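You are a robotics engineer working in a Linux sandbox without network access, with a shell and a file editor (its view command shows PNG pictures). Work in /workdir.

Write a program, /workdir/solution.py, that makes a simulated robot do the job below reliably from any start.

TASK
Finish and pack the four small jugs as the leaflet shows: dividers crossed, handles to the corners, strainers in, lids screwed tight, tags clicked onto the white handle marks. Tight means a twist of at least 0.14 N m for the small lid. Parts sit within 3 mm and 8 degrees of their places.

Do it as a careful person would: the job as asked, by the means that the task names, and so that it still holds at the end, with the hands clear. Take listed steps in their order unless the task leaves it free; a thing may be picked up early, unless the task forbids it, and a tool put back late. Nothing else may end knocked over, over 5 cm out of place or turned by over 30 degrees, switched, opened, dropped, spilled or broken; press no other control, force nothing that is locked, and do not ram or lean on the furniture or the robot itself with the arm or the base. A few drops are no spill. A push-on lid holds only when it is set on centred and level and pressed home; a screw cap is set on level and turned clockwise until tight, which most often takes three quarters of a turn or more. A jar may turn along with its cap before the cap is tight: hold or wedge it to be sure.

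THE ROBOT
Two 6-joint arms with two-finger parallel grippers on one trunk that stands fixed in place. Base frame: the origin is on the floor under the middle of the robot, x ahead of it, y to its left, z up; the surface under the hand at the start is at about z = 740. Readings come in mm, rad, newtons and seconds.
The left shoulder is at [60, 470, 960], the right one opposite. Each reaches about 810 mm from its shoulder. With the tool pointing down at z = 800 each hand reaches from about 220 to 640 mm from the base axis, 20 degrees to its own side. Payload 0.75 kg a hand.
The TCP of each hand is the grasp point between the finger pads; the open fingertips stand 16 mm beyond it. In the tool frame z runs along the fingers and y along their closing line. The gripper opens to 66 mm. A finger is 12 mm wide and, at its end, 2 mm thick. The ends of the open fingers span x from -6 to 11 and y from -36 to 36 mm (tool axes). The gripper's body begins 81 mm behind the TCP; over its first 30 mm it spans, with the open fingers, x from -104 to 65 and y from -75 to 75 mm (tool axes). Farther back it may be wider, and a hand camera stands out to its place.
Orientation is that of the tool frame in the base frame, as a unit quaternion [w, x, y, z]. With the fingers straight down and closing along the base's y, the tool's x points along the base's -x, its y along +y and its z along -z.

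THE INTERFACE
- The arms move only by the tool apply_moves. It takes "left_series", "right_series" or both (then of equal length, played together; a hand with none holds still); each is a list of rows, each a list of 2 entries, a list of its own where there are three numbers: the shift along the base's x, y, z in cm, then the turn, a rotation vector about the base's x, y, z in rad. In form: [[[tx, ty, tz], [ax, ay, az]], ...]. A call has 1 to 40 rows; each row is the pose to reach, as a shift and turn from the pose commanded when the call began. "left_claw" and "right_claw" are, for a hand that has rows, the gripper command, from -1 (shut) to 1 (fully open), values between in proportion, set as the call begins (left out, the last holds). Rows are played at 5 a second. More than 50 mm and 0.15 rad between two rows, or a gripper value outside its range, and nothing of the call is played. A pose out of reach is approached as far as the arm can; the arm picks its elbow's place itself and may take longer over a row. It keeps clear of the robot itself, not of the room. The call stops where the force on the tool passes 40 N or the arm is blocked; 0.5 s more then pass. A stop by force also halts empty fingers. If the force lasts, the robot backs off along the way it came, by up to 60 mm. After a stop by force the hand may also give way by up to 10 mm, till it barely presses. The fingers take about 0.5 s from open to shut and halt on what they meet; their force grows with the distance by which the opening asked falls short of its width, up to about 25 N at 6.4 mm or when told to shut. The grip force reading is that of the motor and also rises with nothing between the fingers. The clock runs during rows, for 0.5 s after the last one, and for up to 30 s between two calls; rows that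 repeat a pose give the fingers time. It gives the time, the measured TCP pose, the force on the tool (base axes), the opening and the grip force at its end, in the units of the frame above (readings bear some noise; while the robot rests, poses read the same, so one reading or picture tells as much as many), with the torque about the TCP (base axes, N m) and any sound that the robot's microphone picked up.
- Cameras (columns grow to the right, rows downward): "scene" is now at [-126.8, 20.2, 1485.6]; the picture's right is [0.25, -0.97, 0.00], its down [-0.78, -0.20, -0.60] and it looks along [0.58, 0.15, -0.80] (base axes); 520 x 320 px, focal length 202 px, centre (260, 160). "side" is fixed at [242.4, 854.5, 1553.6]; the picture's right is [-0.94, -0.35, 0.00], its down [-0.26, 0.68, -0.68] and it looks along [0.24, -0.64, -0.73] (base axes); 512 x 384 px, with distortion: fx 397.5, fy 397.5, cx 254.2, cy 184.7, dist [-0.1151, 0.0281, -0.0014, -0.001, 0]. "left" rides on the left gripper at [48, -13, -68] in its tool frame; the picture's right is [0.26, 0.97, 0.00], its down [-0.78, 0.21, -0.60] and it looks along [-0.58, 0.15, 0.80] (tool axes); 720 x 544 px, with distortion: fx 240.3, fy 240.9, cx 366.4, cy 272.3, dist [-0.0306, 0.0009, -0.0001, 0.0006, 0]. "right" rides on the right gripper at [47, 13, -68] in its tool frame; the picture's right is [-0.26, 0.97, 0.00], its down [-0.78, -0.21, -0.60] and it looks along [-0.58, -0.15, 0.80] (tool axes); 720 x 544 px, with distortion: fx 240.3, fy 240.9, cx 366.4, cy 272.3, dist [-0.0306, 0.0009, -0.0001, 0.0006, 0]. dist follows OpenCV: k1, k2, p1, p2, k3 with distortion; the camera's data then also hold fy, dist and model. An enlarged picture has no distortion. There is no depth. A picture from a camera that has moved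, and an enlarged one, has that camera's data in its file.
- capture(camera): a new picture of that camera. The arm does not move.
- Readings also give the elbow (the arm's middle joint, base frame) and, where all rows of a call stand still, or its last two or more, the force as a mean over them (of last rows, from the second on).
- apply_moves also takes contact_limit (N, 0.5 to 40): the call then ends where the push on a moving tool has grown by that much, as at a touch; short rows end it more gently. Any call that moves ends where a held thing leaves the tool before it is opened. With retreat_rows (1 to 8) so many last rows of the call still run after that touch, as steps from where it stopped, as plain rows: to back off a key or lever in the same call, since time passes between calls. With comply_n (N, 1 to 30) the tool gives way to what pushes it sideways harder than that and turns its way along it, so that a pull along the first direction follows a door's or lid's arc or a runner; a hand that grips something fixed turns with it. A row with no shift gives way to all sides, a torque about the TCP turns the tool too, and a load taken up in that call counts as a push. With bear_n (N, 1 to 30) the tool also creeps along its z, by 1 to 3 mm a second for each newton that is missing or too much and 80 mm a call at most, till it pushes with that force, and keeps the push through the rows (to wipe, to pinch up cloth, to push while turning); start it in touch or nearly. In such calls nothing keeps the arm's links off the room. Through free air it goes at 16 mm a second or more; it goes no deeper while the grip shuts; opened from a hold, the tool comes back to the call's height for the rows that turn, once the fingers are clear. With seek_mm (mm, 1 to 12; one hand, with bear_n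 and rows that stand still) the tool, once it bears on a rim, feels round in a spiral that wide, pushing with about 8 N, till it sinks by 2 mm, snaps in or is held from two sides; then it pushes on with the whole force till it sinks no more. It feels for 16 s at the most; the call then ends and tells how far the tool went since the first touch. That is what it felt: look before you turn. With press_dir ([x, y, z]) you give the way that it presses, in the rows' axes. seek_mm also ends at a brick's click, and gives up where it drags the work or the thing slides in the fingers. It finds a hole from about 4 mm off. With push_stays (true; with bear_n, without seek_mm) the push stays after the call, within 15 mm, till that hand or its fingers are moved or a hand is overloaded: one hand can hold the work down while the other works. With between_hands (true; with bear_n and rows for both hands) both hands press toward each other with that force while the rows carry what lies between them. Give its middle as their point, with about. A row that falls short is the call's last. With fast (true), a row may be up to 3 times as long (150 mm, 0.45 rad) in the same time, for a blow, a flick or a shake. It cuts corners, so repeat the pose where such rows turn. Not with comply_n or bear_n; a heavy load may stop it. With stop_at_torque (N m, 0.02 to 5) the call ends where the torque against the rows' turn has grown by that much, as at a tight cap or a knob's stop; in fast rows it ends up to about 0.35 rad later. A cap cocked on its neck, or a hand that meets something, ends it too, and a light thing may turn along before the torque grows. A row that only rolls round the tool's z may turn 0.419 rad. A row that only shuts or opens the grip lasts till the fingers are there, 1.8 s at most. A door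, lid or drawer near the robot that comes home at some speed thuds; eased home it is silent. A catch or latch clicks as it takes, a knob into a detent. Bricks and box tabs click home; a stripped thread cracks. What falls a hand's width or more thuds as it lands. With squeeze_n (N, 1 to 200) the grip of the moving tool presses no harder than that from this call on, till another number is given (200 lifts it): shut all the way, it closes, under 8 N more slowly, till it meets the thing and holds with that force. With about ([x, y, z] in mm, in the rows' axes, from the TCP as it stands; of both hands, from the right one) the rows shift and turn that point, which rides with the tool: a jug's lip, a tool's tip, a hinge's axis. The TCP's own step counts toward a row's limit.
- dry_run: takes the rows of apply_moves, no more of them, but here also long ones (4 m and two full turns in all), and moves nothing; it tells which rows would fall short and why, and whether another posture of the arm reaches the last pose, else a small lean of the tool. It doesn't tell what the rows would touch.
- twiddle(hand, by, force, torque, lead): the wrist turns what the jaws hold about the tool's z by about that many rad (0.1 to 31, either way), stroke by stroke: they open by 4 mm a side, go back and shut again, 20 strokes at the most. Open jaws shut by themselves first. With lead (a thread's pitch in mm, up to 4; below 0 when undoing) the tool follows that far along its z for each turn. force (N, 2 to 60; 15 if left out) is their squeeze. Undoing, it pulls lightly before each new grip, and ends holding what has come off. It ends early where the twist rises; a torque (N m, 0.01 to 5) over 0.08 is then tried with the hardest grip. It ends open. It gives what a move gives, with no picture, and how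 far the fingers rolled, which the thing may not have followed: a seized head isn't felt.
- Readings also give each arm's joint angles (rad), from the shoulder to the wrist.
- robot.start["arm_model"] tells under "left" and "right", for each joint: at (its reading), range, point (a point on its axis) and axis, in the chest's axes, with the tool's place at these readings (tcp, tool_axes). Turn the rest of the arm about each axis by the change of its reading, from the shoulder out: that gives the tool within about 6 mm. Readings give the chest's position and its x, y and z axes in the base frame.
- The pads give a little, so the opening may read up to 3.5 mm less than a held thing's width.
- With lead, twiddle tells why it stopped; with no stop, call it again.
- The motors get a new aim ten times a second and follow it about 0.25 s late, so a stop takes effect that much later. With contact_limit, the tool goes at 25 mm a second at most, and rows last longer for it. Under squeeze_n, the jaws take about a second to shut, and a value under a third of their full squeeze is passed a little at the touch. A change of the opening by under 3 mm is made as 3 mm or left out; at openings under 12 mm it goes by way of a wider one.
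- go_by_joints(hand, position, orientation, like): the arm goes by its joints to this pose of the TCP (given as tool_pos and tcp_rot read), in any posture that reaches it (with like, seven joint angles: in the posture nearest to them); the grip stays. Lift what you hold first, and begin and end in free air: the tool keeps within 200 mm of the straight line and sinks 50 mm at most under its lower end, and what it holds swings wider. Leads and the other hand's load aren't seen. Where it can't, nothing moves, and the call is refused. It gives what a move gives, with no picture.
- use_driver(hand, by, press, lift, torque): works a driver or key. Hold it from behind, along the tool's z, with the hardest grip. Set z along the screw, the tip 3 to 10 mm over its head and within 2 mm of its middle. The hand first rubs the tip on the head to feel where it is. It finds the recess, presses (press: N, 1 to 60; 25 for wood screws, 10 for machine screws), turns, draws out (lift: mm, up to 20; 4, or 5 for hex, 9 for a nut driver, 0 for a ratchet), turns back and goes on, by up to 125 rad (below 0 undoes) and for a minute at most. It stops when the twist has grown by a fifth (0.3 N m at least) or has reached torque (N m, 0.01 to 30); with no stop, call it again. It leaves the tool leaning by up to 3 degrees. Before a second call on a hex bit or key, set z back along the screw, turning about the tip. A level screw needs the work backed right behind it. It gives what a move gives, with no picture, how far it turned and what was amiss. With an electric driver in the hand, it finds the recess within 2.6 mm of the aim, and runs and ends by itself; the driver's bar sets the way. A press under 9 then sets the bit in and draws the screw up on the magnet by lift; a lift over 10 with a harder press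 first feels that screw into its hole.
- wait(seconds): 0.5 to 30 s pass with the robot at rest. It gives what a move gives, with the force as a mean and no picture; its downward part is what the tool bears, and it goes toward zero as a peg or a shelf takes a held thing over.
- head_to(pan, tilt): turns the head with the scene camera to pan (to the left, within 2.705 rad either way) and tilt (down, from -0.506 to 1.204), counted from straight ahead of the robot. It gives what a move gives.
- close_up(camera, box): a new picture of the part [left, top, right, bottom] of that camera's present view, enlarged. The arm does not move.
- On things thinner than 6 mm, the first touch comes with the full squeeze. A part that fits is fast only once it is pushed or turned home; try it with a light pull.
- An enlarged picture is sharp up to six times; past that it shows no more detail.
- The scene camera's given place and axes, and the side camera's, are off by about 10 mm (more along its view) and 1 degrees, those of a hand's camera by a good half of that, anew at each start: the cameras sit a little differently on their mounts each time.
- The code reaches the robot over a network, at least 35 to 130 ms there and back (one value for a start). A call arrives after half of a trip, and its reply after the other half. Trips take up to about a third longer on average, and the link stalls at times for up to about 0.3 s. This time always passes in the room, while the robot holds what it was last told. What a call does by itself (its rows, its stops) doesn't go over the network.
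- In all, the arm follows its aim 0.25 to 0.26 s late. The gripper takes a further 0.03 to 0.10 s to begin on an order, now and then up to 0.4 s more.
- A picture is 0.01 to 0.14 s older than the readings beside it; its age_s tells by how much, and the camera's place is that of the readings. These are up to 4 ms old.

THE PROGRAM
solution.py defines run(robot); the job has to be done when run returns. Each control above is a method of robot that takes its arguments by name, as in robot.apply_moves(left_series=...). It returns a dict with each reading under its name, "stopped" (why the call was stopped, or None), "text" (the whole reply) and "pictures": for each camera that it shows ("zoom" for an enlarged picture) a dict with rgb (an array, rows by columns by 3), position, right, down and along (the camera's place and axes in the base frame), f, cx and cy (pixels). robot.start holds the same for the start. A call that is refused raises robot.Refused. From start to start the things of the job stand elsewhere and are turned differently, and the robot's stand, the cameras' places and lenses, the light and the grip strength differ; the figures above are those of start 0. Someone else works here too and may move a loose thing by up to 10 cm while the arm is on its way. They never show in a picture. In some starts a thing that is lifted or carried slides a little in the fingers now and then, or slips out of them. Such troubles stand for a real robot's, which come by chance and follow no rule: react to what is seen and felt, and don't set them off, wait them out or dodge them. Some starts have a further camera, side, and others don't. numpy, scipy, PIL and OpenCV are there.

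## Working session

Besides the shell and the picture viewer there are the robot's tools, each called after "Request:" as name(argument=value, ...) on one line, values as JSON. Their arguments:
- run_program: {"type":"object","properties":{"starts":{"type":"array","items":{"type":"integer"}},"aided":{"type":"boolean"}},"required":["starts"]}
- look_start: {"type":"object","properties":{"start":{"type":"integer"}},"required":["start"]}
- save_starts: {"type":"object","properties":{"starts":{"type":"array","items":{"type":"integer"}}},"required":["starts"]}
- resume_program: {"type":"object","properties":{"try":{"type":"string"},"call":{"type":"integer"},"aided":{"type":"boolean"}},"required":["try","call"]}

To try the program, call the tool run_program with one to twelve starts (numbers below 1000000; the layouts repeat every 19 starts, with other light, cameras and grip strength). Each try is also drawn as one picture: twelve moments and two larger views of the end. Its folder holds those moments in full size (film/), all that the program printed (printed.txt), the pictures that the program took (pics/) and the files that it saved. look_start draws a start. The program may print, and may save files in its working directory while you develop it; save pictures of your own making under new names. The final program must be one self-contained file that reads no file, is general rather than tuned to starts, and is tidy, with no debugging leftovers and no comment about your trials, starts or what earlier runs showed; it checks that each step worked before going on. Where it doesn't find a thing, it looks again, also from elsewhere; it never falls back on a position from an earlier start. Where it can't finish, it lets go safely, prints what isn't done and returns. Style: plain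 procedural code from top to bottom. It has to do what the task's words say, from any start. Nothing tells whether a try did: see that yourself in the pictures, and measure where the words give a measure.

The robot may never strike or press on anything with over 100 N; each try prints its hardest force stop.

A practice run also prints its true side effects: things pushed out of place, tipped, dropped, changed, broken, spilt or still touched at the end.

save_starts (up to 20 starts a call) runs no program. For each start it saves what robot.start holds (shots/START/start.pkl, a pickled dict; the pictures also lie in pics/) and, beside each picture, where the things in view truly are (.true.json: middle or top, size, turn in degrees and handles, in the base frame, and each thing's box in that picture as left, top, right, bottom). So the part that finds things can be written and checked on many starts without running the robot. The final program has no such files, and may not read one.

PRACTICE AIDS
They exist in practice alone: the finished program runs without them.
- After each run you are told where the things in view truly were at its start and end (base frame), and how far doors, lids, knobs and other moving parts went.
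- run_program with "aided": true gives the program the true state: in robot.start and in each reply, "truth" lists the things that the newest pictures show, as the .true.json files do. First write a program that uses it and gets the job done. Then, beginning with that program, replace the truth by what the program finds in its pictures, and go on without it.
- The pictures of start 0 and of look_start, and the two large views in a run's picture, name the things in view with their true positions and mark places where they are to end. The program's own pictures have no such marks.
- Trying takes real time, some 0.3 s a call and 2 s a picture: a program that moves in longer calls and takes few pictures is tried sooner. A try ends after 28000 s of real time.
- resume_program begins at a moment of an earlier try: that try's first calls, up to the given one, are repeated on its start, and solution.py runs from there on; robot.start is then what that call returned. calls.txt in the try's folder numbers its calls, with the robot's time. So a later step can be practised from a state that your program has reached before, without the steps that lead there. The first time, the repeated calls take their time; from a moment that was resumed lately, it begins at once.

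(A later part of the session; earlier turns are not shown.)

```bash
cd /workdir && cat src/40_shapes.py src/45_find.py src/50_calibrate.py; cat mk.py; cat dev/full.py; ls dev; cat lp.sh lg2.sh
```

```text
# ---------------------------------------------------------------- shapes

TIP = 16.0                      # the fingertips' z in the tool's frame
PAD_BACK, PAD_FRONT = -1.55, 8.4
PAD = (PAD_BACK + PAD_FRONT) / 2


def finger_section(depth):
    """The corners of the left finger at a depth behind its tip, with the fingers shut."""
    return [(x, y, TIP - depth) for x in (PAD_BACK - 0.356 * depth, PAD_FRONT + 0.2 * depth)
            for y in (0.1 * depth, 1.9 + 0.443 * depth)]


FINGER_CORNERS = (finger_section(0) + finger_section(62),
                  finger_section(34) + finger_section(62) + [(x, y, z) for x, z in ((26, -32), (26, -48), (20, -81), (-22, -81))
                                                             for y in (7, 32)])
FINGER = {side: [hull(np.array(corners) * (1, side, 1)) for corners in FINGER_CORNERS] for side in (1, -1)}
HAND_BODY = (((-35, -75, -111), (35, 75, -81)), ((-104, -25, -135), (-35, 25, -85)), ((30, -28, -90), (68, 28, -56)),
             ((-45, -45, -230), (45, 45, -111)))
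BODY = [box(*corners) for corners in HAND_BODY]


def hand_solids(pose, opening, whole):
    return [(FINGER[side], pose @ shift(y=side * opening / 2)) for side in (1, -1)] + [(BODY, pose)] * whole


def finger_outline(opening):
    rows = []
    for side in (1, -1):
        near, far, farther = ((np.array(finger_section(depth)) + (0, opening / 2, 0)) * (1, side, 1) for depth in (0, 28, 50))
        rows += [segment(near[3], far[3], (0.3, side, 0.3), "dark", 2), segment(near[0], farther[0], (-1, -side, 0), "dark", 3),
                 segment(near[0], near[2], (0, -side, 1), "dark", 1.5)]
    return np.concatenate(rows)


def facing(eye, half, step):
    """Angles round a turned shape on the side toward the eye."""
    return np.degrees(np.arctan2(eye[1], eye[0])) + np.arange(-half, half + 1, step)


# Each thing has its origin in the middle of its foot; a tag and the rail have it in the middle of their top.
OUTER, INNER, WALL_TOP, FLOOR = 125.5, 121.5, 100.0, 4.0
CARD_LENGTH, CARD_HEIGHT, CARD_HALF, FLAP = 120.0, 90.0, 1.5, 28.0
RIM, NECK, SEAT, MARK, CELL = 172.3, 157.5, 105.2, (-52.0, 0.0, 169.6), 53.8
JUG_BODY = ((0, 41), (7, 43.4), (30, 44), (50, 43.9), (70, 43.3), (90, 42), (110, 38.9), (132, 31.3))
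CAP_LOW, CAP_TOP, STRAINER_TOP, CLIP = 13.4, 26.0, 54.0, 2.5
LEVER = [(3.9, 5.7, 29.5), (-32, 7.1, 31), (-41, 5.8, 31), (-43.9, 3, 31)]
LEVER += [(x, -y, z) for x, y, z in LEVER[::-1]]
CLIP_HALF = 3.9
CLIP_PROFILE = np.array([(10.5, 0), (10.5, -15.1), (8.45, -15.1), (8.45, -CLIP), (-8.45, -CLIP), (-8.45, -20.3),
                         (-10.5, -20.3), (-10.5, 0)])


def carton_outline(eye):
    rows = [polygon(rectangle((-OUTER, OUTER), (-OUTER, OUTER), WALL_TOP), "card top", 7),
            polygon(rectangle((-INNER, INNER), (-INNER, INNER), WALL_TOP), "bright", 7, -1)]
    for out in radial((0, 90, 180, 270)):
        if eye @ out > OUTER + 30:
            along = OUTER * np.cross(UP, out)
            rows.append(segment(OUTER * out - along, OUTER * out + along, -UP, "card", 14))
    return np.concatenate(rows)


def divider_outline(flap, eye):
    """flap: the side (1 or -1) to which the flap at +x is folded; 1 has its slot above, -1 below."""
    rows = []
    for end in (1, -1):
        x, inner, y = end * CARD_LENGTH, end * (CARD_LENGTH - 2 * CARD_HALF), end * flap
        for side in (1, -1):
            rows.append(segment((6 * end, side * CARD_HALF, CARD_HEIGHT), (inner, side * CARD_HALF, CARD_HEIGHT),
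                                (0, side, 0), "card top", 5))
            if side * eye[1] > 20:
                rows.append(segment((6 * end, side * CARD_HALF, 0), (inner, side * CARD_HALF, 0), -UP, "any", 8))
        if flap > 0:
            rows.append(segment((5.5 * end, -1, CARD_HEIGHT), (5.5 * end, 1, CARD_HEIGHT), (-end, 0, 0), "card top", 0.4))
        else:
            near = np.copysign(CARD_HALF, eye[1])
            rows.append(segment((2 * end, near, 8), (2 * end, near, 44), (-end, 0, 0), "bright", 4))
        corners = ((x, -y * CARD_HALF), (x, y * FLAP), (inner, y * FLAP), (inner, y * CARD_HALF))
        for a, b, out in zip(corners, corners[1:], ((end, 0, 0), (0, y, 0), (-end, 0, 0))):
            rows.append(segment((*a, CARD_HEIGHT), (*b, CARD_HEIGHT), out, "card top", 2.5))
        for corner, first, second in zip(corners, ((0, -y), (end, 0), (0, y)), ((end, 0), (0, y), (-end, 0))):
            shows = np.array([first, second]) @ (eye[:2] - corner) > 0
            if shows[0] != shows[1]:
                rows.append(segment((*corner, 3), (*corner, CARD_HEIGHT - 3), (*np.add(first, second), 0), "any", 6))
    return np.concatenate(rows)


def divider_solids(flap):
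    return [box((-CARD_LENGTH, -CARD_HALF, 0), (CARD_LENGTH, CARD_HALF, CARD_HEIGHT))] + [
        box((end * (CARD_LENGTH - 2 * CARD_HALF), 0, 0), (end * CARD_LENGTH, end * flap * FLAP, CARD_HEIGHT))
        for end in (1, -1)]


def jug_outline(eye):
    angles, near = np.arange(0, 360, 8.0), facing(eye, 64, 8)
    rows = [circle(29.3, RIM, angles[(angles > 30) & (angles < 330) & (abs(angles - 180) > 16)], "grey top"),
            circle(22.8, RIM, angles[5:-4], "bright", (-1, 0)), circle(15.3, NECK, angles[::2], "dark"),
            flanks(((141, 29.5), (169, 29.5)), eye, "grey", 5), flanks(JUG_BODY[1:], eye, "pink", 6),
            circle(30.4, 132.4, near, "pink", (0, 1)), circle(43.4, 7, near, "pink", (0, -1)),
            polygon(rectangle((-56.5, -47.4), (-6.35, 6.35), MARK[2]), "bright", 3)]
    for side in (1, -1):
        rows.append(segment((-32, 7 * side, 167), (-64, 7 * side, 167), (0, side, 0), "grey top", 3))
        if abs(eye[1]) < 0.3 * abs(eye[0] + 79):
            rows.append(segment((-79, 7 * side, 65), (-79, 7 * side, 145), (0, side, 0), "grey", 8))
    return np.concatenate(rows)


def lid_outline(eye):
    angles = np.arange(0, 360, 8.0)
    rows = [circle(29.5, CAP_TOP, angles[abs(angles - 180) > 20], "bright"), polygon(LEVER, "grey", 2.5),
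            flanks(((CAP_LOW + 1, 29.5), (CAP_TOP - 2, 29.5)), eye, "red", 3), flanks(((1, 22.2), (12, 22.2)), eye, "grey", 3)]
    if eye[2] < np.hypot(*eye[:2]):
        rows.append(circle(29.5, CAP_LOW, facing(eye, 64, 8), "red", (0, -1)))
    return np.concatenate(rows)


def strainer_outline(eye):
    angles = np.arange(0, 360, 10.0)
    return np.concatenate([circle(21.2, STRAINER_TOP, angles, "any"), circle(12.7, STRAINER_TOP, angles[::2], "any"),
                           flanks(((4, 13.8), (46, 13.8)), eye, "grey", 3)])


def tag_outline(eye):
    """The clip's edges that stand against what lies behind it, and the disc if its face shows."""
    rows, ends = [], np.roll(CLIP_PROFILE, -1, 0)
    normals = unit((ends - CLIP_PROFILE)[:, ::-1] * (-1, 1))
    shown = ((eye[1:] - CLIP_PROFILE) * normals).sum(1) > 0
    for k, (a, b) in enumerate(zip(CLIP_PROFILE, ends)):
        for x in (CLIP_HALF, -CLIP_HALF):
            if (eye[0] / x > 1) != shown[k]:
                rows.append(segment((x, *a), (x, *b), (x / CLIP_HALF, *normals[k]), "yellow", 1.2))
        if shown[k] != shown[k - 1] and a[1] != -CLIP:
            rows.append(segment((-CLIP_HALF, *a), (CLIP_HALF, *a), (0, *(normals[k] + normals[k - 1])), "yellow", 1.2))
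    if eye[1] < -30:
        out = radial(np.arange(110, 431, 10))[:, (0, 2, 1)]
        rows.append(edge(18 * out + (0, -10.4, -37.1), np.cross(out, (0, 1, 0)), out, "any"))
    return np.concatenate(rows)


def rail_outline(eye):
    return np.concatenate([polygon(rectangle((-123, 123), (-7, 7), 0), "grey top", 5)])


OUTLINES = {"carton": carton_outline, "divider": lambda eye: divider_outline(1, eye),
            "cross divider": lambda eye: divider_outline(-1, eye), "jug": jug_outline, "lid": lid_outline,
            "strainer": strainer_outline, "tag": tag_outline, "rail": rail_outline}
SOLIDS = {"carton": [hull(carry(turn("z", angle), list(itertools.product((INNER, OUTER), (-OUTER, OUTER), (0, WALL_TOP)))))
                     for angle in (0, 90, 180, 270)],
          "divider": divider_solids(1), "cross divider": divider_solids(-1),
          "jug": [turned(*JUG_BODY[1::2], (0, 42)), turned((132, 29.5), (156, 29.5)), box((-84, -7, 58), (-74.5, 7, 152)),
                  hull([(x, y, z) for x, z in ((-28, 169), (-65, 169), (-79, 162), (-84, 150), (-28, 152)) for y in (7, -7)]),
                  hull([(44, 0, RIM), (26, 13, RIM), (26, -13, RIM), (28, 0, 152)])]
                 + [turned((156, 26), (156, 29.3), (RIM, 26), (RIM, 29.3), angles=(a, a + 20, a + 40)) for a in range(0, 360, 40)],
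          "lid": [turned((0, 22.2), (CAP_LOW, 22.2)), turned((CAP_LOW, 29.5), (CAP_TOP, 29.5)), box((-43.9, -6, 27), (3.9, 6, 30.5))],
          "strainer": [turned((0, 12), (3, 13.8), (52, 13.8)), turned((52.3, 21.2), (STRAINER_TOP, 21.2))],
          "tag": [box((-3.9, -10.5, -CLIP), (3.9, 10.5, 0)), box((-3.9, -10.5, -20.3), (3.9, -8.45, 0)),
                  box((-3.9, 8.45, -15.1), (3.9, 10.5, 0)),
                  hull([(18 * x, y, 18 * z - 37.1) for x, z, _ in radial(range(0, 360, 30)) for y in (-10.4, -8.5)])],
          "rail": [box((-123, -7, -9), (123, 7, 0))] + [box((110 * end, -9, -66), (128 * end, 9, -9)) for end in (1, -1)]}
# The height of each kind's top face above its origin, and of its origin above the table at the start.
TOPS = {"carton": (WALL_TOP, 0), "divider": (CARD_HEIGHT, 0), "cross divider": (CARD_HEIGHT, 0), "jug": (RIM, 0),
        "lid": (CAP_TOP, 0), "strainer": (STRAINER_TOP, 0), "tag": (0, 68.0), "rail": (0, 68.0 - CLIP)}


# ---------------------------------------------------------------- finding things

def top_outline(kind):
    """The level edges at the top of a thing."""
    rows = OUTLINES[kind](1000 * UP)
    rows = rows[(np.abs(rows[:, 2] - TOPS[kind][0]) < 6) & (np.abs(rows[:, 5]) < 0.3)]
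    return rows[::len(rows) // 90 + 1]


def edge_maps(view, colours, grid, blur):
    """Over a level grid, how well the picture shows an edge of each pair of colours that faces each of 16 ways."""
    pixels = project(view, grid)
    right, down = slopes_at(view, pixels, blur)
    by_x, by_y = (np.nan_to_num(np.gradient(pixels, axis=axis)).astype(np.float32) for axis in (0, 1))
    both = np.einsum("ijk,ijk->ij", right, right) + np.einsum("ijk,ijk->ij", down, down) + 1e-5
    maps = np.zeros((len(colours), 16, *both.shape), np.float32)
    for way, (x, y, _) in enumerate(radial(np.arange(8) * 22.5).astype(np.float32)):
        along = unit(x * by_y - y * by_x)
        step = right * along[..., 1:] - down * along[..., :1]
        size = np.sqrt(np.einsum("ijk,ijk->ij", step, step))
        strength = (size ** 2 / both) ** 2 * size / (size + 0.12)
        for k, pair in enumerate(colours.astype(np.float32)):
            first, second = step @ pair[:3] / (size + 1e-4), step @ pair[3:] / (size + 1e-4)
            maps[k, way] = strength * np.clip(5 * np.maximum(first, second) - 0.5, 0, 1)
            maps[k, way + 8] = strength * np.clip(-5 * np.minimum(first, second) - 0.5, 0, 1)
    return maps


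def candidates(views, kind, z, low, high, yaws, step=2.0):
    """Poses of a kind with its origin at a height, inside an area, best first with their scores."""
    rows = top_outline(kind)
    border = int(np.linalg.norm(rows[:, :2], axis=1).max() / step) + 2
    xs, ys = (np.arange(a - border * step, b + border * step, step) for a, b in zip(low, high))
    grid = np.stack(np.meshgrid(xs, ys, [z + TOPS[kind][0]], indexing="ij"), -1)[:, :, 0]
    colours, which = np.unique(rows[:, 9:], axis=0, return_inverse=True)
    total, weight = 0.0, np.full(grid.shape[:2], 0.3, np.float32)
    for view in views:
        coarse = grid[::3, ::3].reshape(-1, 3)
        shown = in_sight(view, {"kind": kind}, shift(z=-999), coarse).reshape(grid[::3, ::3].shape[:2])
        shown = cv2.resize(shown.astype(np.float32), None, fx=3, fy=3)[:len(xs), :len(ys)]
        if shown.mean() > 0.08:
            away = np.linalg.norm(grid - view["pose"][:3, 3], axis=-1)
            trust = shown * np.minimum(1, (view["focus"][0] / away) ** 2).astype(np.float32)
            blur = max(0.8, round(0.4 * step * view["focus"][0] / away[shown > 0].min()))
            total = total + trust * edge_maps(view, colours, grid, blur)
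            weight += trust
    if np.ndim(total) == 0:
        return []
    total /= weight
    best = np.zeros((2, len(xs) - 2 * border, len(ys) - 2 * border), np.float32)
    for yaw in yaws:
        placed = moved(turn("z", yaw), rows)
        across = np.cross(placed[:, 3:6], UP)
        across *= np.sign((across * placed[:, 6:9]).sum(1, keepdims=True))
        ways = np.round(np.degrees(np.arctan2(across[:, 1], across[:, 0])) / 22.5).astype(int) % 16
        score = np.zeros_like(best[0])
        for colour, way, (i, j) in zip(which.ravel(), ways, np.round(placed[:, :2] / step).astype(int) + border):
            score += total[colour, way, i:i + score.shape[0], j:j + score.shape[1]]
        best[1][score > best[0]] = yaw
        best[0] = np.maximum(best[0], score)
    found = []
    for _ in range(8):
        i, j = np.unravel_index(best[0].argmax(), best[0].shape)
        found.append((standing(xs[i + border], ys[j + border], z, best[1, i, j]), best[0, i, j] / len(rows)))
        cv2.circle(best[0], (int(j), int(i)), int(min(border, 40 / step)), 0, -1)
    return found


# ---------------------------------------------------------------- calibration

# Places of the tool (x, y, z, yaw, lean, toward) from which the hand cameras see the table from many sides.
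SURVEY = {"left": ((380, 40, 1015, -32, 18, -139), (372, 0, 1000, -26, 25, -98), (420, 200, 1000, 40, 20, 0),
                   (550, 165, 985, 14, 12, -22), (540, 227, 992, -93, 19, 53), (384, 208, 1047, -81, 28, 8),
                   (460, 450, 1000, -22, 24, -90), (524, 495, 1000, -33, 23, -53), (420, 540, 1060, 5, 5, 0)),
          "right": ((331, -132, 944, 41, 6, -22), (411, -73, 941, 79, 11, 13), (506, -135, 922, 8, 29, 121),
                    (521, -153, 905, 72, 17, -38), (510, -284, 1012, 61, 27, 55), (390, -172, 1028, -2, 18, -43))}
REST = {"left": pointing((260, 520, 1080), 0), "right": pointing((250, -440, 1020), 0)}


def adjust_mount(hand, views):
    """Sets a hand camera's mount so that the fingers are where its pictures show them."""
    fingers, arm = {"kind": "fingers", "pose": np.eye(4)}, world[hand]
    for reach, step in ((18, 1.5), (1.5, 0.5)):
        own = [dict(view, pose=arm["mount"]) for view in views]
        grid = np.arange(-reach, reach + 0.1, step)
        shifts = np.array(list(itertools.product(grid, grid, grid)))
        total = sum(scores(view, fingers, np.eye(4), shifts, 1.6 * step) for view in own)
        arm["mount"] = shift(*-shifts[total.argmax()]) @ arm["mount"]
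    nudge, information, found = fit([dict(view, pose=arm["mount"]) for view in views], fingers, (3, 3, 3, 0.5, 0.5, 0.5), 1.5)
    if found < 0.4:
        raise Trouble("the %s camera does not show its fingers" % hand)
    arm["mount"] = inverse(twist(nudge)) @ arm["mount"]
    return information / len(views)


def calibrate():
    """Measures how the joints' readings and the hand cameras' mounts are off."""
    views, known = [], {}
    for hand in HANDS:
        follow(hand, arc(hand, tool(hand), REST[hand]))
    for hand in HANDS:
        for k, place in enumerate(SURVEY[hand]):
            follow(hand, arc(hand, tool(hand), pointing(place[:3], *place[3:])), claw=-0.1 if k % 3 == 1 else 1.0)
            views.append(look(hand))
        follow(hand, arc(hand, tool(hand), REST[hand]), claw=1.0)
        known[hand] = adjust_mount(hand, [view for view in views if view["camera"] == hand])
    errors, fitting = adjust_arms(views, known)
    if fitting < 200:
        raise Trouble("the hand cameras show too little to measure the arms")
    for hand, error in zip(HANDS, errors):
        world[hand]["zero"] = np.radians(error[:6])
        world[hand]["mount"] = twist(error[6:]) @ world[hand]["mount"]
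        trace("mount", hand, between(world[hand]["given mount"], world[hand]["mount"]))  # DBG
    for view in views:
        hand = view["camera"]
        view["tools"][hand] = chain(hand, view["joints"] + world[hand]["zero"])[2]
        view["pose"] = view["tools"][hand] @ world[hand]["mount"]
    return views
#!/usr/bin/env python
"""mk.py main.py [checkpoint.pkl] : dev build;  mk.py final : final build"""
import sys,glob,base64,pickle,re
src=''.join(open(f).read() for f in sorted(glob.glob('src/*.py')))
if sys.argv[1]=='final':
    out=''.join(l for l in src.splitlines(True) if not l.rstrip().endswith('# DBG'))
else:
    out=src+open('dev/dbg.py').read()+open('dev/common.py').read()
    extra=[a for a in sys.argv[2:] if '=' in a]; sys.argv=[a for a in sys.argv if '=' not in a]
    if len(sys.argv)>2:
        b=open(sys.argv[2],'rb').read(); out+='_RESUME=%r\n'%base64.b64encode(b).decode(); print('resume at call',pickle.loads(b)['call'])
    out+=open(sys.argv[1]).read()+''.join(e+'\n' for e in extra)
compile(out,'solution.py','exec'); open('solution.py','w').write(out); print(len(out.splitlines()),'lines')
import traceback as _tb
def report():
    """true state, where the aid gives it"""
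    T=_log.get('truth')
    if T: trace('TRUTH',*[(t['name'][-5:],t['centre'],t['yaw'],t['tilt']) for t in (T if isinstance(T,list) else T['things'])])
def run(robot):
    d=begin(robot); to_do=steps(); first=world.get('step',_FIRST if d else 0)
    if d and 'step' not in world and first>=9:
        name_cells()
    for t in world['things']: t.setdefault('from',t['pose'])
    for j in things('jug'):
        if 'cell' in j: j['cell']=min(CELLS,key=lambda c:np.abs(c-j['cell']).sum())
    try:
        for k,(name,*step) in enumerate(to_do):
            if k<first or k in _SKIP: continue
            if k>=_LAST: break
            trace('STEP',k,name,'real %d'%(_time.time()-_log['t0']),'cpu %d'%_time.process_time(),'MB %d'%(__import__('resource').getrusage(0).ru_maxrss/1024))
            attempt(*step); world['step']=k+1; checkpoint('s%02d'%(k+1))
        print('done',int(world['reply']['t']))
    except (Trouble,robot.Refused) as t:
        print('STOPPED at',k,name,t); trace('STOPPED',_tb.format_exc())
    except Exception:
        print('CRASH at',k,name,_tb.format_exc()[-600:]); trace('CRASH',_tb.format_exc()); return
    leave(); trace('END','real %d'%(_time.time()-_log['t0']),'cpu %d'%_time.process_time(),'MB %d'%(__import__('resource').getrusage(0).ru_maxrss/1024))
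import os as _os
_FIRST,_LAST,_SKIP=13,99,()
a1.py
common.py
crop.py
dbg.py
dims.py
e1.py
e10.py
e11.py
e12.py
e13.py
e14.py
e15.py
e2.py
e3.py
e4.py
e5.py
e6.py
e7.py
e8.py
e9.py
fing.py
fr.py
fr2.py
full.py
kin.py
kin2.py
lib0.py
off.py
sel.py
sel2.py
sfm.py
shape.py
stock.py
t1.py
t2.py
t3.py
t_rail.py
t_slip.py
tagcheck.py
tagrel.py
tagshape.py
tru.py
truecam.py
u.py
v2cp.py
#!/bin/bash
./lt.sh $1 "${2:-.}" ${3:-150} | sed 's/^[0-9]*\.[0-9] //' | awk '/^PUSH/{gsub(/[\[\]]/,""); printf "%d@(%.1f %.1f %.1f)%s ", $4,$5,$6,$7,($8=="True"?"SNAP":""); next}{print}' | grep -v "^checkpoint" | cut -c1-600
#!/bin/bash
sed -n "/${2:-.}/,${5:-\$}p" runs/$1/log.txt | grep -v -E "^[0-9.]+ (${3:-fit|search|servo|route}) " | sed 's/  */ /g; s/\[ /[/g; s/ \]/]/g; s/np.float64//g' | sed -E 's/ lag \[[^]]*\]//; s/play left //; s/\{\} at //' | cut -c1-${4:-230}
```

```bash
cd /workdir && cat dev/dbg.py dev/common.py dev/off.py; ls runs | tail -30; cat lt.sh
```

```text
import pickle as _pickle, time as _time
_log = {"n": 0, "f": None, "t0": _time.time()}
def _fmt(a):
    if isinstance(a, np.ndarray): return np.array2string(a, precision=2, suppress_small=True, max_line_width=250).replace("\n", "")
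    if isinstance(a, float): return "%.2f" % a
    return str(a)
def trace(*a):
    if _log.get("off"):
        if _log["off"] == "print": print(*map(_fmt, a))
        return
    if _log["f"] is None: _log["f"] = open("log.txt", "w")
    r = world["reply"]
    if a[0] == "play":
        h = a[1]; _log["calls"] = _log.get("calls", 0) + 1
        extra = [l for l in r["text"].split("\n") if not l.startswith(("t:", "left", "right", "chest", "head", "stops so far"))]
        a = a + ("at", tool(h)[:3, 3], "lag", between(world[h]["aim"], read_pose(h)), "F", r[h + "_ft_force"], "M", r[h + "_moment"], "gap", gap(h), r[h + "_gripper_force"], extra or "")
    _log["f"].write("%.1f " % r.get("t", -1) + " ".join(map(_fmt, a)) + "\n"); _log["f"].flush()
def keep(view):
    if _log.get("off"): return
    _log["n"] += 1; view["n"] = _log["n"]
    st = {k: world[k] for k in world if k not in ("robot", "reply", "cov")}
    _pickle.dump({"view": dict(view, rgb=cv2.imencode(".png", view["rgb"])[1]), "world": st, "reply": {k: v for k, v in world["reply"].items() if k not in ("pictures", "arm_model")}}, open("v%03d.pkl" % _log["n"], "wb"))
    trace("view", _log["n"], view["camera"])
import faulthandler as _fh
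_LIMIT = 6000
def _watch():
    if _log.get("off"): return
    if _time.time() - _log["t0"] > _LIMIT: raise SystemExit("watchdog: total time")
    _fh.dump_traceback_later(600, exit=True)
class _Counted:
    """counts calls, keeps truth"""
    def __init__(s, robot): s._r = robot; s.start = robot.start; s.Refused = robot.Refused
    def __getattr__(s, name):
        f = getattr(s._r, name)
        def call(**kw):
            _watch(); r = f(**kw); _log["call"] = _log.get("call", 0) + 1
            if r.get("truth"): _log["truth"] = r["truth"]
            _log["last"] = r
            return r
        return call
def checkpoint(name):
    if _log.get("off"): return
    st = {k: world[k] for k in world if k not in ("robot", "reply", "cov")}
    _pickle.dump({"world": st, "call": _log.get("call", 0), "n": _log["n"], "reply": {k: v for k, v in world["reply"].items() if k not in ("pictures", "arm_model")}}, open("cp_%s.pkl" % name, "wb"))
    trace("checkpoint", name, "call", _log.get("call", 0))
def begin(robot):
    """dev entry: set up afresh or from an embedded checkpoint"""
    _watch(); robot = _Counted(robot)
    if _RESUME is None:
        set_up(robot); return None
    import base64
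    d = _pickle.loads(base64.b64decode(_RESUME)); world.clear(); world.update(d["world"]); world.update(robot=robot, reply=d["reply"])
    _log["call"] = d["call"]; _log["n"] = d["n"]
    return d
_RESUME = None
def packed():
    c=things('carton')[0]
    return [min(things('jug'),key=lambda j:np.linalg.norm((j['pose']-c['pose']@cell)[:3,3])) for cell in CELLS]
def tr(name,near):
    if 'truth' not in _log: return None
    T=[t for t in _log['truth'] if t['name']==name] if isinstance(_log['truth'],list) else [t for t in _log['truth']['things'] if t['name']==name]
    if not T: return None
    t=min(T,key=lambda t:np.linalg.norm(np.array(t['centre'][:2])-near[:2])); return [t[k] for k in t if k not in ('name','box','size')]
def said():
    return [l for l in world['reply']['text'].split('\n') if not l.startswith(("t:", "left", "right", "chest", "head"))] or ''
def name_cells():
    for j,cell in zip(packed(),CELLS): j['cell']=cell
def true_tag(tag):
    T=_log.get('truth'); T=T if isinstance(T,list) or not T else T['things']
    j=tag['on'] and tr('small jug',carry(tag['on']['pose'],(-20,0,0)))
    t=tr('clip tag',tag['pose'][:3,3])
    if j and t: return (inverse(standing(*j[0],j[1])@shift(20,0,-86)@TAG_PLACE)@standing(*t[0],t[1])@shift(0,1.2,27.5))[:3,3],t[1]-j[1],t[2],j[2]
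# offline access to the sources
import glob,pickle,sys,os
os.environ.setdefault('OMP_NUM_THREADS','1'); os.environ.setdefault('OPENBLAS_NUM_THREADS','1')
exec(compile(''.join(open(f).read() for f in sorted(glob.glob('/workdir/src/*.py')))+open('/workdir/dev/dbg.py').read(),'all','exec'))
_log['off']='print'
np.set_printoptions(suppress=True,linewidth=200,precision=2)
class FakeRobot: pass
def fake(start):
    r=FakeRobot(); r.start=pickle.load(open(f'/workdir/shots/{start%19}/start.pkl','rb')); set_up(r)
def old(f):
    p=pickle.load(open(f,'rb')); world['reply']=p['state']
    cam=min(HANDS,key=lambda h:np.linalg.norm(p['position']-p['state'][h+'_tool_pos']))
    return view_of(cam,p)
def loadv(run,n):
    d=pickle.load(open(f'{run}/v{n:03d}.pkl','rb')); world.update(d['world']); world['reply']=d['reply']
    v=d['view']; v['rgb']=cv2.imdecode(v['rgb'],1); return v
042_start0
043_start0
044_start0
045_start0
046_start0
047_start0
047_start3
047_start6
047_start8
048_start8
049_start1
049_start14
049_start15
049_start16
049_start17
049_start18
049_start2
049_start3
049_start4
049_start7
049_start8
049_start9
050_start1
050_start14
050_start15
050_start16
050_start2
050_start4
050_start7
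050_start9
#!/bin/bash
./lg2.sh $1 "${2:-.}" 'fit|search|servo|route|play|view|match|hold|found' ${3:-130} | awk '/TURN/{printf "%d:%s/%d ", $3,$5,$7; next}{print}'
```

```bash
cd /workdir && grep -n -E "STEP|TROUBLE|OFF |PAST|LEFT|RESULT" runs/050_start1/log.txt | sed 's/  */ /g; s/\[ /[/g' | cut -c1-150 | head -120
```

```text
1:0.0 STEP 0 finding the parts real 0 cpu 0 MB 96
70:61.6 STEP 1 carton within reach real 166 cpu 39 MB 448
101:110.8 STEP 2 divider real 188 cpu 42 MB 448
182:163.2 PAST -6.10
209:175.5 LEFT -0.23 [2.77 2.47 1.66 1.37 0.17 -0.02]
220:181.0 OFF divider [-8.37 1.48 0.09] -0.08
251:200.5 LEFT [-0.19 -0.66 6.25 0.01 0.04 -0.1 ]
260:205.4 OFF divider [0.52 0.13 0.7 ] -0.20
262:205.4 STEP 3 cross divider real 253 cpu 45 MB 448
352:263.4 PAST -5.58
377:274.5 LEFT 1.55 [3.03 0.04 2.54 -0.32 -0.3 0.18]
388:279.6 OFF cross divider [0.58 0.03 0.29] -0.23
390:279.6 STEP 4 carton within reach real 300 cpu 47 MB 448
392:279.6 STEP 5 jug 1 real 300 cpu 47 MB 448
481:335.9 LEFT [-0.57 0.12 3.6 0.05 0.12 -0.03]
494:340.8 OFF jug [0.7 -0.21 -0.1 ] -0.55
496:340.8 STEP 6 jug 2 real 334 cpu 49 MB 448
568:376.9 LEFT [-0.32 0.16 5.42 -0.02 -0.1 -0.01]
579:381.4 OFF jug [-0.17 -0.75 -0.06] -0.27
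581:381.4 STEP 7 jug 3 real 360 cpu 51 MB 448
651:419.6 LEFT [0.24 0.23 5.01 0.04 -0.04 0.04]
664:424.2 OFF jug [0.46 0.02 -0.07] -0.16
666:424.2 STEP 8 jug 4 real 387 cpu 54 MB 448
748:459.3 LEFT [-0.02 0.44 6.5 -0.01 0.22 -0.06]
761:463.6 OFF jug [-0.01 0.87 -0.2 ] 0.37
763:463.6 STEP 9 strainer 1 real 411 cpu 56 MB 448
815:495.0 LEFT 0.33 [-0.93 -1.2 0.32 -0.09 0.18 0.11]
826:498.5 RESULT [0.12 -0.62 -1.05 0. -0. 0.01] 0.93
828:498.5 STEP 10 strainer 2 real 430 cpu 58 MB 448
883:535.1 LEFT 0.37 [0.79 -0.09 0.36 0.09 -0.14 0.09]
896:538.6 RESULT [-1.51 0.15 -1.32 -0. 0. 0.01] 0.98
898:538.6 STEP 11 strainer 3 real 451 cpu 60 MB 448
950:571.4 LEFT -0.40 [-0.96 -0.92 -0.39 -0.14 0.2 -0.09]
963:574.7 RESULT [0.17 0.13 -0.87 0. 0. 0.01] 0.95
965:574.7 STEP 12 strainer 4 real 469 cpu 61 MB 448
1055:642.4 LEFT -0.19 [-0.26 0.21 -0.19 -0.05 -0.11 0.15]
1068:645.9 RESULT [-0.33 0.54 -1.08 0. 0. 0.01] 0.96
1070:645.9 STEP 13 lid 1 real 505 cpu 65 MB 448
1129:681.1 LEFT -0.27 [0.05 -0.55 0.08 -0.04 -0.13 -0.33]
1248:752.9 RESULT [1.6 5.12 160.57 -0. -0. -4.49] jug [0.51 -0.15 0.09 -0. 0. -4.93]
1263:752.9 OFF jug [2.55 -4.83 0.35] -7.94
1359:793.8 LEFT [0.24 0.74 4.75 0.12 0.12 0.21]
1394:799.1 OFF jug [4.92 -13.6 0.35] -6.20
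1476:825.7 LEFT [0.27 0.53 4.36 0.02 0. 0.07]
1493:830.2 OFF jug [3.05 -1.33 1.36] 0.13
1577:857.3 LEFT [0.16 0.81 2.33 0.21 0.24 -0.04]
1594:862.4 OFF jug [3.94 -7.72 0.43] -5.21
1668:886.4 LEFT [-0.45 0.62 5.38 -0.09 -0.08 0.07]
1681:891.3 OFF jug [6.16 -0.62 0.8 ] -0.41
1745:917.6 LEFT [0.71 1.13 4.94 0.12 0.19 0.01]
1748:923.0 TROUBLE a jug does not stay on its place
1761:927.0 OFF jug [3.22 -6.82 0.21] 0.65
1815:950.1 LEFT [-0.01 0.24 3.21 -0.03 0.23 0.62]
1828:955.5 OFF jug [4.83 -9.62 0.2 ] 1.54
1892:974.1 LEFT [0.43 0.49 8.22 -0.09 -0.14 0.11]
1905:979.5 OFF jug [1.27 -1.99 0.14] 0.14
1907:979.5 STEP 14 lid 2 real 758 cpu 94 MB 448
1959:1014.4 LEFT -0.16 [0.41 -1.09 -0.13 -0.04 -0.44 -0.28]
2068:1081.9 RESULT [-0.04 0.04 159.04 0. -0. 0.22] jug [-2.94 1.02 0.07 -0. 0. -4.34]
2079:1081.9 OFF jug [1.32 -2.12 0.07] -4.35
2123:1104.9 LEFT [-0.2 0.49 4.43 0.06 0.06 0.01]
2136:1109.7 OFF jug [1.54 -1.5 0.72] 1.05
2182:1129.4 LEFT [0.58 0.32 6.15 -0.03 -0.15 0.05]
2195:1134.8 OFF jug [1.52 -0.52 0.66] 0.65
2197:1134.8 STEP 15 lid 3 real 856 cpu 103 MB 448
2336:1215.1 LEFT 0.30 [-0.74 0.22 0.3 -0.12 0.22 0.36]
2449:1282.7 RESULT [0.12 -0.16 160.1 -0. -0. -6.85] jug [1.11 2.07 0.08 -0. 0. 3.31]
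2460:1282.7 OFF jug [2.03 1.06 0.03] 3.49
2516:1311.7 LEFT [0.52 0.01 4.54 0.04 -0.02 0.16]
2529:1316.2 OFF jug [4.33 -1.21 0.1 ] 1.53
2579:1337.4 LEFT [0.28 -0.67 2.48 0.01 -0.03 0.02]
2592:1341.9 OFF jug [4.25 -1.61 0.12] 1.19
2652:1367.8 LEFT [-0.95 0.12 9.16 -0.17 -0.4 -0.1 ]
2669:1372.5 OFF jug [7.43 -1.82 -0.02] 1.16
2730:1404.6 LEFT [-1.55 -0.57 4.32 0.03 -0.05 -0.35]
2743:1409.1 OFF jug [7.87 -2.05 0.41] 0.89
2799:1431.3 LEFT [-0.76 0.06 3.26 0.05 0.05 -0.46]
2802:1436.7 TROUBLE a jug does not stay on its place
2833:1440.7 OFF jug [9.31 -2.27 0.2 ] -2.23
2897:1468.7 LEFT [-1.79 0.04 9.59 -0.17 -0.21 -0.26]
2914:1473.2 OFF jug [9.02 -1.65 0.47] -6.87
2972:1497.0 LEFT [-0.44 0.03 2.87 0.08 0.08 -0.52]
2989:1501.6 OFF jug [7.6 -2.06 -0.12] -2.85
3051:1527.1 LEFT [-1.92 -1.56 5.12 0.1 0.21 -0.41]
3082:1531.6 OFF jug [11.74 -2.66 0.11] -1.83
3134:1557.1 LEFT [0.04 0.79 4.73 0.11 0.21 -0.35]
3151:1562.2 OFF jug [8.64 -0.92 0.07] -7.24
3211:1587.9 LEFT [0.49 0.54 5.05 -0.09 0.01 0.12]
3214:1592.4 TROUBLE a jug does not stay on its place
3227:1596.5 OFF jug [4.06 -1.28 0.06] 0.51
3290:1628.2 LEFT [0.42 1.5 3.18 0.13 0.02 -0.03]
3303:1632.7 OFF jug [3.9 -0.86 0.15] 0.53
3359:1656.8 LEFT [0.04 -0.05 3.13 -0.11 0.06 -0.42]
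3372:1661.2 OFF jug [4.79 -1.98 0.31] 0.16
3430:1686.9 LEFT [-2.4 -0.96 3.63 0.19 0.22 -0.45]
3457:1692.2 OFF jug [9.59 -1.74 0.08] -0.10
3516:1724.7 LEFT [-1.05 -2.19 6.45 -0.39 -0.35 -0.19]
3547:1729.6 OFF jug [9.64 -3.43 0.31] 0.79
3629:1760.5 LEFT [-1.08 -0.47 5.19 0.09 0.21 -0.11]
3632:1764.8 TROUBLE a jug does not stay on its place
```

```bash
cd /workdir && sed -n 1225,1500p runs/050_start1/log.txt | grep -v -E "^[0-9.]+ (fit|search|servo|route|play) " | sed 's/  */ /g; s/\[ /[/g' | cut -c1-170; cat dev/tru.py dev/crop.py sv.py
```

```text
747.7 TURN 370.29 twist 0.27 Fz 13.90 [522.61 165.7 904.68]
748.5 TURN 371.87 twist 0.31 Fz 8.20 [522.92 165.68 904.78]
749.2 TURN 373.87 twist 0.40 Fz 10.40 [523.7 166.98 904.79]
752.9 view 121 left
752.9 match lid [522.95 167.49 906.16] 125.23 0.01 by [2.39 4.05 0.57 -0.01 -0. 0.35] found 0.85 0.85
752.9 view 122 left
752.9 match jug [521.35 162.37 745.6 ] 129.72 0.02 by [0.79 -1.07 0. -0.01 -0.01 -4.5 ] found 0.51 0.44
752.9 RESULT [1.6 5.12 160.57 -0. -0. -4.49] jug [0.51 -0.15 0.09 -0. 0. -4.93]
752.9 view 123 left
752.9 match carton [468.25 215.78 741.74] -0.41 0.01 by [0.87 -0.87 0.23 -0.01 0. -0.06] found 0.98 0.98
752.9 view 124 left
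752.9 match jug [523.31 166.81 746.09] 126.65 0.07 by [1.14 5.36 0.26 -0.06 -0.05 -3.01] found 0.60 0.60
752.9 OFF jug [2.55 -4.83 0.35] -7.94
752.9 PICK left jug 2.08 [-3.42 0. 158.3 ] lean 0.00 yaw -0.00
757.2 view 125 left
757.2 match jug [522.78 167.24 746.14] 129.71 0.09 by [-0.53 0.43 0.06 -0.07 -0.06 3.06] found 0.65 0.65
759.1 view 126 left
759.1 match jug [522.22 167.98 745.95] 130.80 0.11 by [-0.56 0.74 -0.2 -0.03 -0.11 1.09] found 0.64 0.65
765.9 AT jug [-1.41 0.68 -6.65 0.53 0.73 -0.1 ]
775.1 AT jug [-0.89 -0.34 -6.22 0.15 0.45 0.03]
782.1 AT jug [-0.75 0.46 -1. -0.37 -0.35 0.12]
785.2 view 127 left
785.2 hold jug pose [523.88 168.03 755.23] 130.16 tilt 0.48 found 0.65
793.8 LEFT [0.24 0.74 4.75 0.12 0.12 0.21]
799.1 view 128 left
799.1 match carton [468.23 215.89 741.74] -0.46 0.02 by [-0.02 0.1 0. -0.01 -0.01 -0.05] found 0.88 0.88
799.1 view 129 left
799.1 match jug [521.84 162.4 745.74] 134.75 0.00 by [0. 0. 0. 0. 0. 0.] found 0.00 0.12
799.1 view 130 left
799.1 match carton [468.33 215.83 741.75] -0.47 0.01 by [0.1 -0.05 0.01 -0.01 -0.01 -0.01] found 0.88 0.88
799.1 view 131 left
799.1 match jug [527.93 174.64 746.1 ] 128.33 0.07 by [6. 12.31 0.35 -0.01 -0.07 -6.41] found 0.59 0.57
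799.1 OFF jug [4.92 -13.6 0.35] -6.20
799.1 PICK left jug 4.68 [-2.97 1.71 158.3 ] lean 0.00 yaw -30.00
804.0 view 132 left
804.0 match jug [527.79 175. 745.68] 129.85 0.09 by [-0.15 0.35 -0.43 -0.08 -0.05 1.52] found 0.58 0.61
806.3 view 133 left
806.3 match jug [527.4 175.66 745.69] 130.80 0.04 by [-0.39 0.66 0.02 -0.04 -0.01 0.95] found 0.54 0.55
814.1 AT jug [0.32 1.81 -0.25 0.38 -0.28 0.34]
817.2 view 134 left
817.2 hold jug pose [529.77 173.54 754.59] 133.46 tilt 0.62 found 0.62
825.7 LEFT [0.27 0.53 4.36 0.02 0. 0.07]
830.2 view 135 left
830.2 match carton [468.42 215.98 741.74] -0.45 0.05 by [0.09 0.15 -0.01 -0.03 -0.03 0.02] found 0.97 0.97
830.2 view 136 left
830.2 match jug [520.61 164.87 747.11] 134.68 0.29 by [-1.46 2.57 1.36 -0.2 -0.2 0.05] found 0.67 0.67
830.2 OFF jug [3.05 -1.33 1.36] 0.13
830.2 PICK left jug 0.74 [-3.42 0. 158.3 ] lean 0.00 yaw -0.00
833.6 view 137 left
"""tru.py RUN 'name|name' views... : truth at the reply before each view, and the belief of held things"""
import pickle,sys,re,numpy as np
for n in map(int,sys.argv[3:]):
    d=pickle.load(open('runs/%s/v%03d.pkl'%(sys.argv[1],n),'rb')); T=d['reply'].get('truth') or []; T=T if isinstance(T,list) else T['things']
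    H=[d['world'][h]['held'] for h in ('left','right') if d['world'][h]['held']]
    print(n,d['reply']['t'],*['%s(%d %d %d y%d t%d)'%(t['name'].split()[-1][:4],*t['centre'],t['yaw'],t['tilt']) for t in T if re.search(sys.argv[2],t['name'])],'| held',*[h['pose'][:3,3].round(1) for h in H])
import pickle,cv2,numpy as np,sys
run=sys.argv[1]; x0,x1,y0,y1=map(float,sys.argv[2].split(','))
ims=[]
for n in map(int,sys.argv[3:]):
    d=pickle.load(open('runs/%s/v%03d.pkl'%(run,n),'rb')); im=cv2.imdecode(d['view']['rgb'],1)[...,::-1]
    h,w=im.shape[:2]
    c=im[int(h*y0):int(h*y1),int(w*x0):int(w*x1)]
    c=cv2.resize(c,None,fx=440/c.shape[1],fy=440/c.shape[1],interpolation=cv2.INTER_CUBIC); c=(255*(c/255.)**0.7).astype(np.uint8).copy(); cv2.putText(c,str(n),(5,20),0,0.7,(0,255,255),2); ims.append(c)
while len(ims)%3 and len(ims)>3: ims.append(0*ims[0])
cv2.imwrite('/tmp/m.png',np.vstack([np.hstack(ims[i:i+3]) for i in range(0,len(ims),3)]))
# sv.py run n n n ... : views with outlines -> /tmp/m.png
exec(open('/workdir/dev/off.py').read()); exec(open('/workdir/dev/shape.py').read())
_log['off']=True
run=sys.argv[1]; ims=[]; sc=float(os.environ.get('SC',.6)); raw=os.environ.get('RAW')
for n in sys.argv[2:]:
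    v=loadv('runs/'+run,int(n)); im=v['rgb'].copy() if raw else show(v); cv2.putText(im,n,(5,25),0,.8,(255,255,0),2); ims.append(im)
tile(ims,int(os.environ.get('C',3)),sc=sc)
```

```bash
cd /workdir && python dev/tru.py 050_start1 'jug|carton|divider' 119 120 121 122 123 124 125 127 128 129 131 134 135 136 | cut -c1-330; RAW=1 SC=0.62 python sv.py 050_start1 121 122 124 127 129 131
```

```text
119 719.6 cart(462 222 790 y-90 t0) divi(462 223 789 y-90 t0) divi(462 222 789 y0 t180) jug(394 290 830 y-45 t0) jug(395 154 830 y46 t0) jug(529 292 830 y-134 t0) jug(531 157 830 y130 t0) | held
120 721.1 cart(462 222 790 y-90 t0) divi(462 223 789 y-90 t0) divi(462 222 789 y0 t180) jug(394 290 830 y-45 t0) jug(395 154 830 y46 t0) jug(529 292 830 y-134 t0) jug(531 157 830 y130 t0) | held
121 752.9 cart(462 222 790 y-90 t0) divi(462 222 789 y-90 t0) divi(462 222 789 y0 t180) jug(394 290 830 y-45 t0) jug(394 154 830 y46 t0) jug(529 291 830 y-134 t0) jug(530 158 830 y127 t0) | held
122 752.9 cart(462 222 790 y-90 t0) divi(462 222 789 y-90 t0) divi(462 222 789 y0 t180) jug(394 290 830 y-45 t0) jug(394 154 830 y46 t0) jug(529 291 830 y-134 t0) jug(530 158 830 y127 t0) | held
123 752.9 cart(462 222 790 y-90 t0) divi(462 222 789 y-90 t0) divi(462 222 789 y0 t180) jug(394 290 830 y-45 t0) jug(394 154 830 y46 t0) jug(529 291 830 y-134 t0) jug(530 158 830 y127 t0) | held
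124 752.9 cart(462 222 790 y-90 t0) divi(462 222 789 y-90 t0) divi(462 222 789 y0 t180) jug(394 290 830 y-45 t0) jug(394 154 830 y46 t0) jug(529 291 830 y-134 t0) jug(530 158 830 y127 t0) | held
125 757.2 cart(462 222 790 y-90 t0) divi(462 222 789 y-90 t0) divi(462 222 789 y0 t180) jug(394 290 830 y-45 t0) jug(394 154 830 y46 t0) jug(529 291 830 y-134 t0) jug(530 158 830 y127 t0) | held
127 785.2 cart(462 222 790 y-90 t0) divi(462 222 789 y-90 t0) divi(462 222 789 y0 t180) jug(394 290 830 y-45 t0) jug(394 154 830 y46 t0) jug(529 291 830 y-134 t0) jug(530 159 840 y127 t0) | held [522.2 169.6 755.5]
128 799.1 cart(462 222 790 y-90 t0) divi(462 223 789 y-90 t0) divi(462 224 789 y3 t180) jug(394 290 830 y-45 t0) jug(394 154 830 y46 t0) jug(529 291 830 y-134 t0) jug(535 166 830 y130 t0) | held
129 799.1 cart(462 222 790 y-90 t0) divi(462 223 789 y-90 t0) divi(462 224 789 y3 t180) jug(394 290 830 y-45 t0) jug(394 154 830 y46 t0) jug(529 291 830 y-134 t0) jug(535 166 830 y130 t0) | held
131 799.1 cart(462 222 790 y-90 t0) divi(462 223 789 y-90 t0) divi(462 224 789 y3 t180) jug(394 290 830 y-45 t0) jug(394 154 830 y46 t0) jug(529 291 830 y-134 t0) jug(535 166 830 y130 t0) | held
134 817.2 cart(462 222 790 y-90 t0) divi(462 223 789 y-90 t0) divi(462 224 789 y3 t180) jug(394 290 830 y-45 t0) jug(394 154 830 y46 t0) jug(529 291 830 y-134 t0) jug(536 165 839 y130 t1) | held [527.4 174.6 754.5]
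135 830.2 cart(462 222 790 y-90 t0) divi(462 223 789 y-90 t0) divi(462 224 789 y3 t180) jug(394 290 830 y-45 t0) jug(394 154 830 y45 t0) jug(529 291 830 y-134 t0) jug(528 156 830 y131 t0) | held
136 830.2 cart(462 222 790 y-90 t0) divi(462 223 789 y-90 t0) divi(462 224 789 y3 t180) jug(394 290 830 y-45 t0) jug(394 154 830 y45 t0) jug(529 291 830 y-134 t0) jug(528 156 830 y131 t0) | held
```

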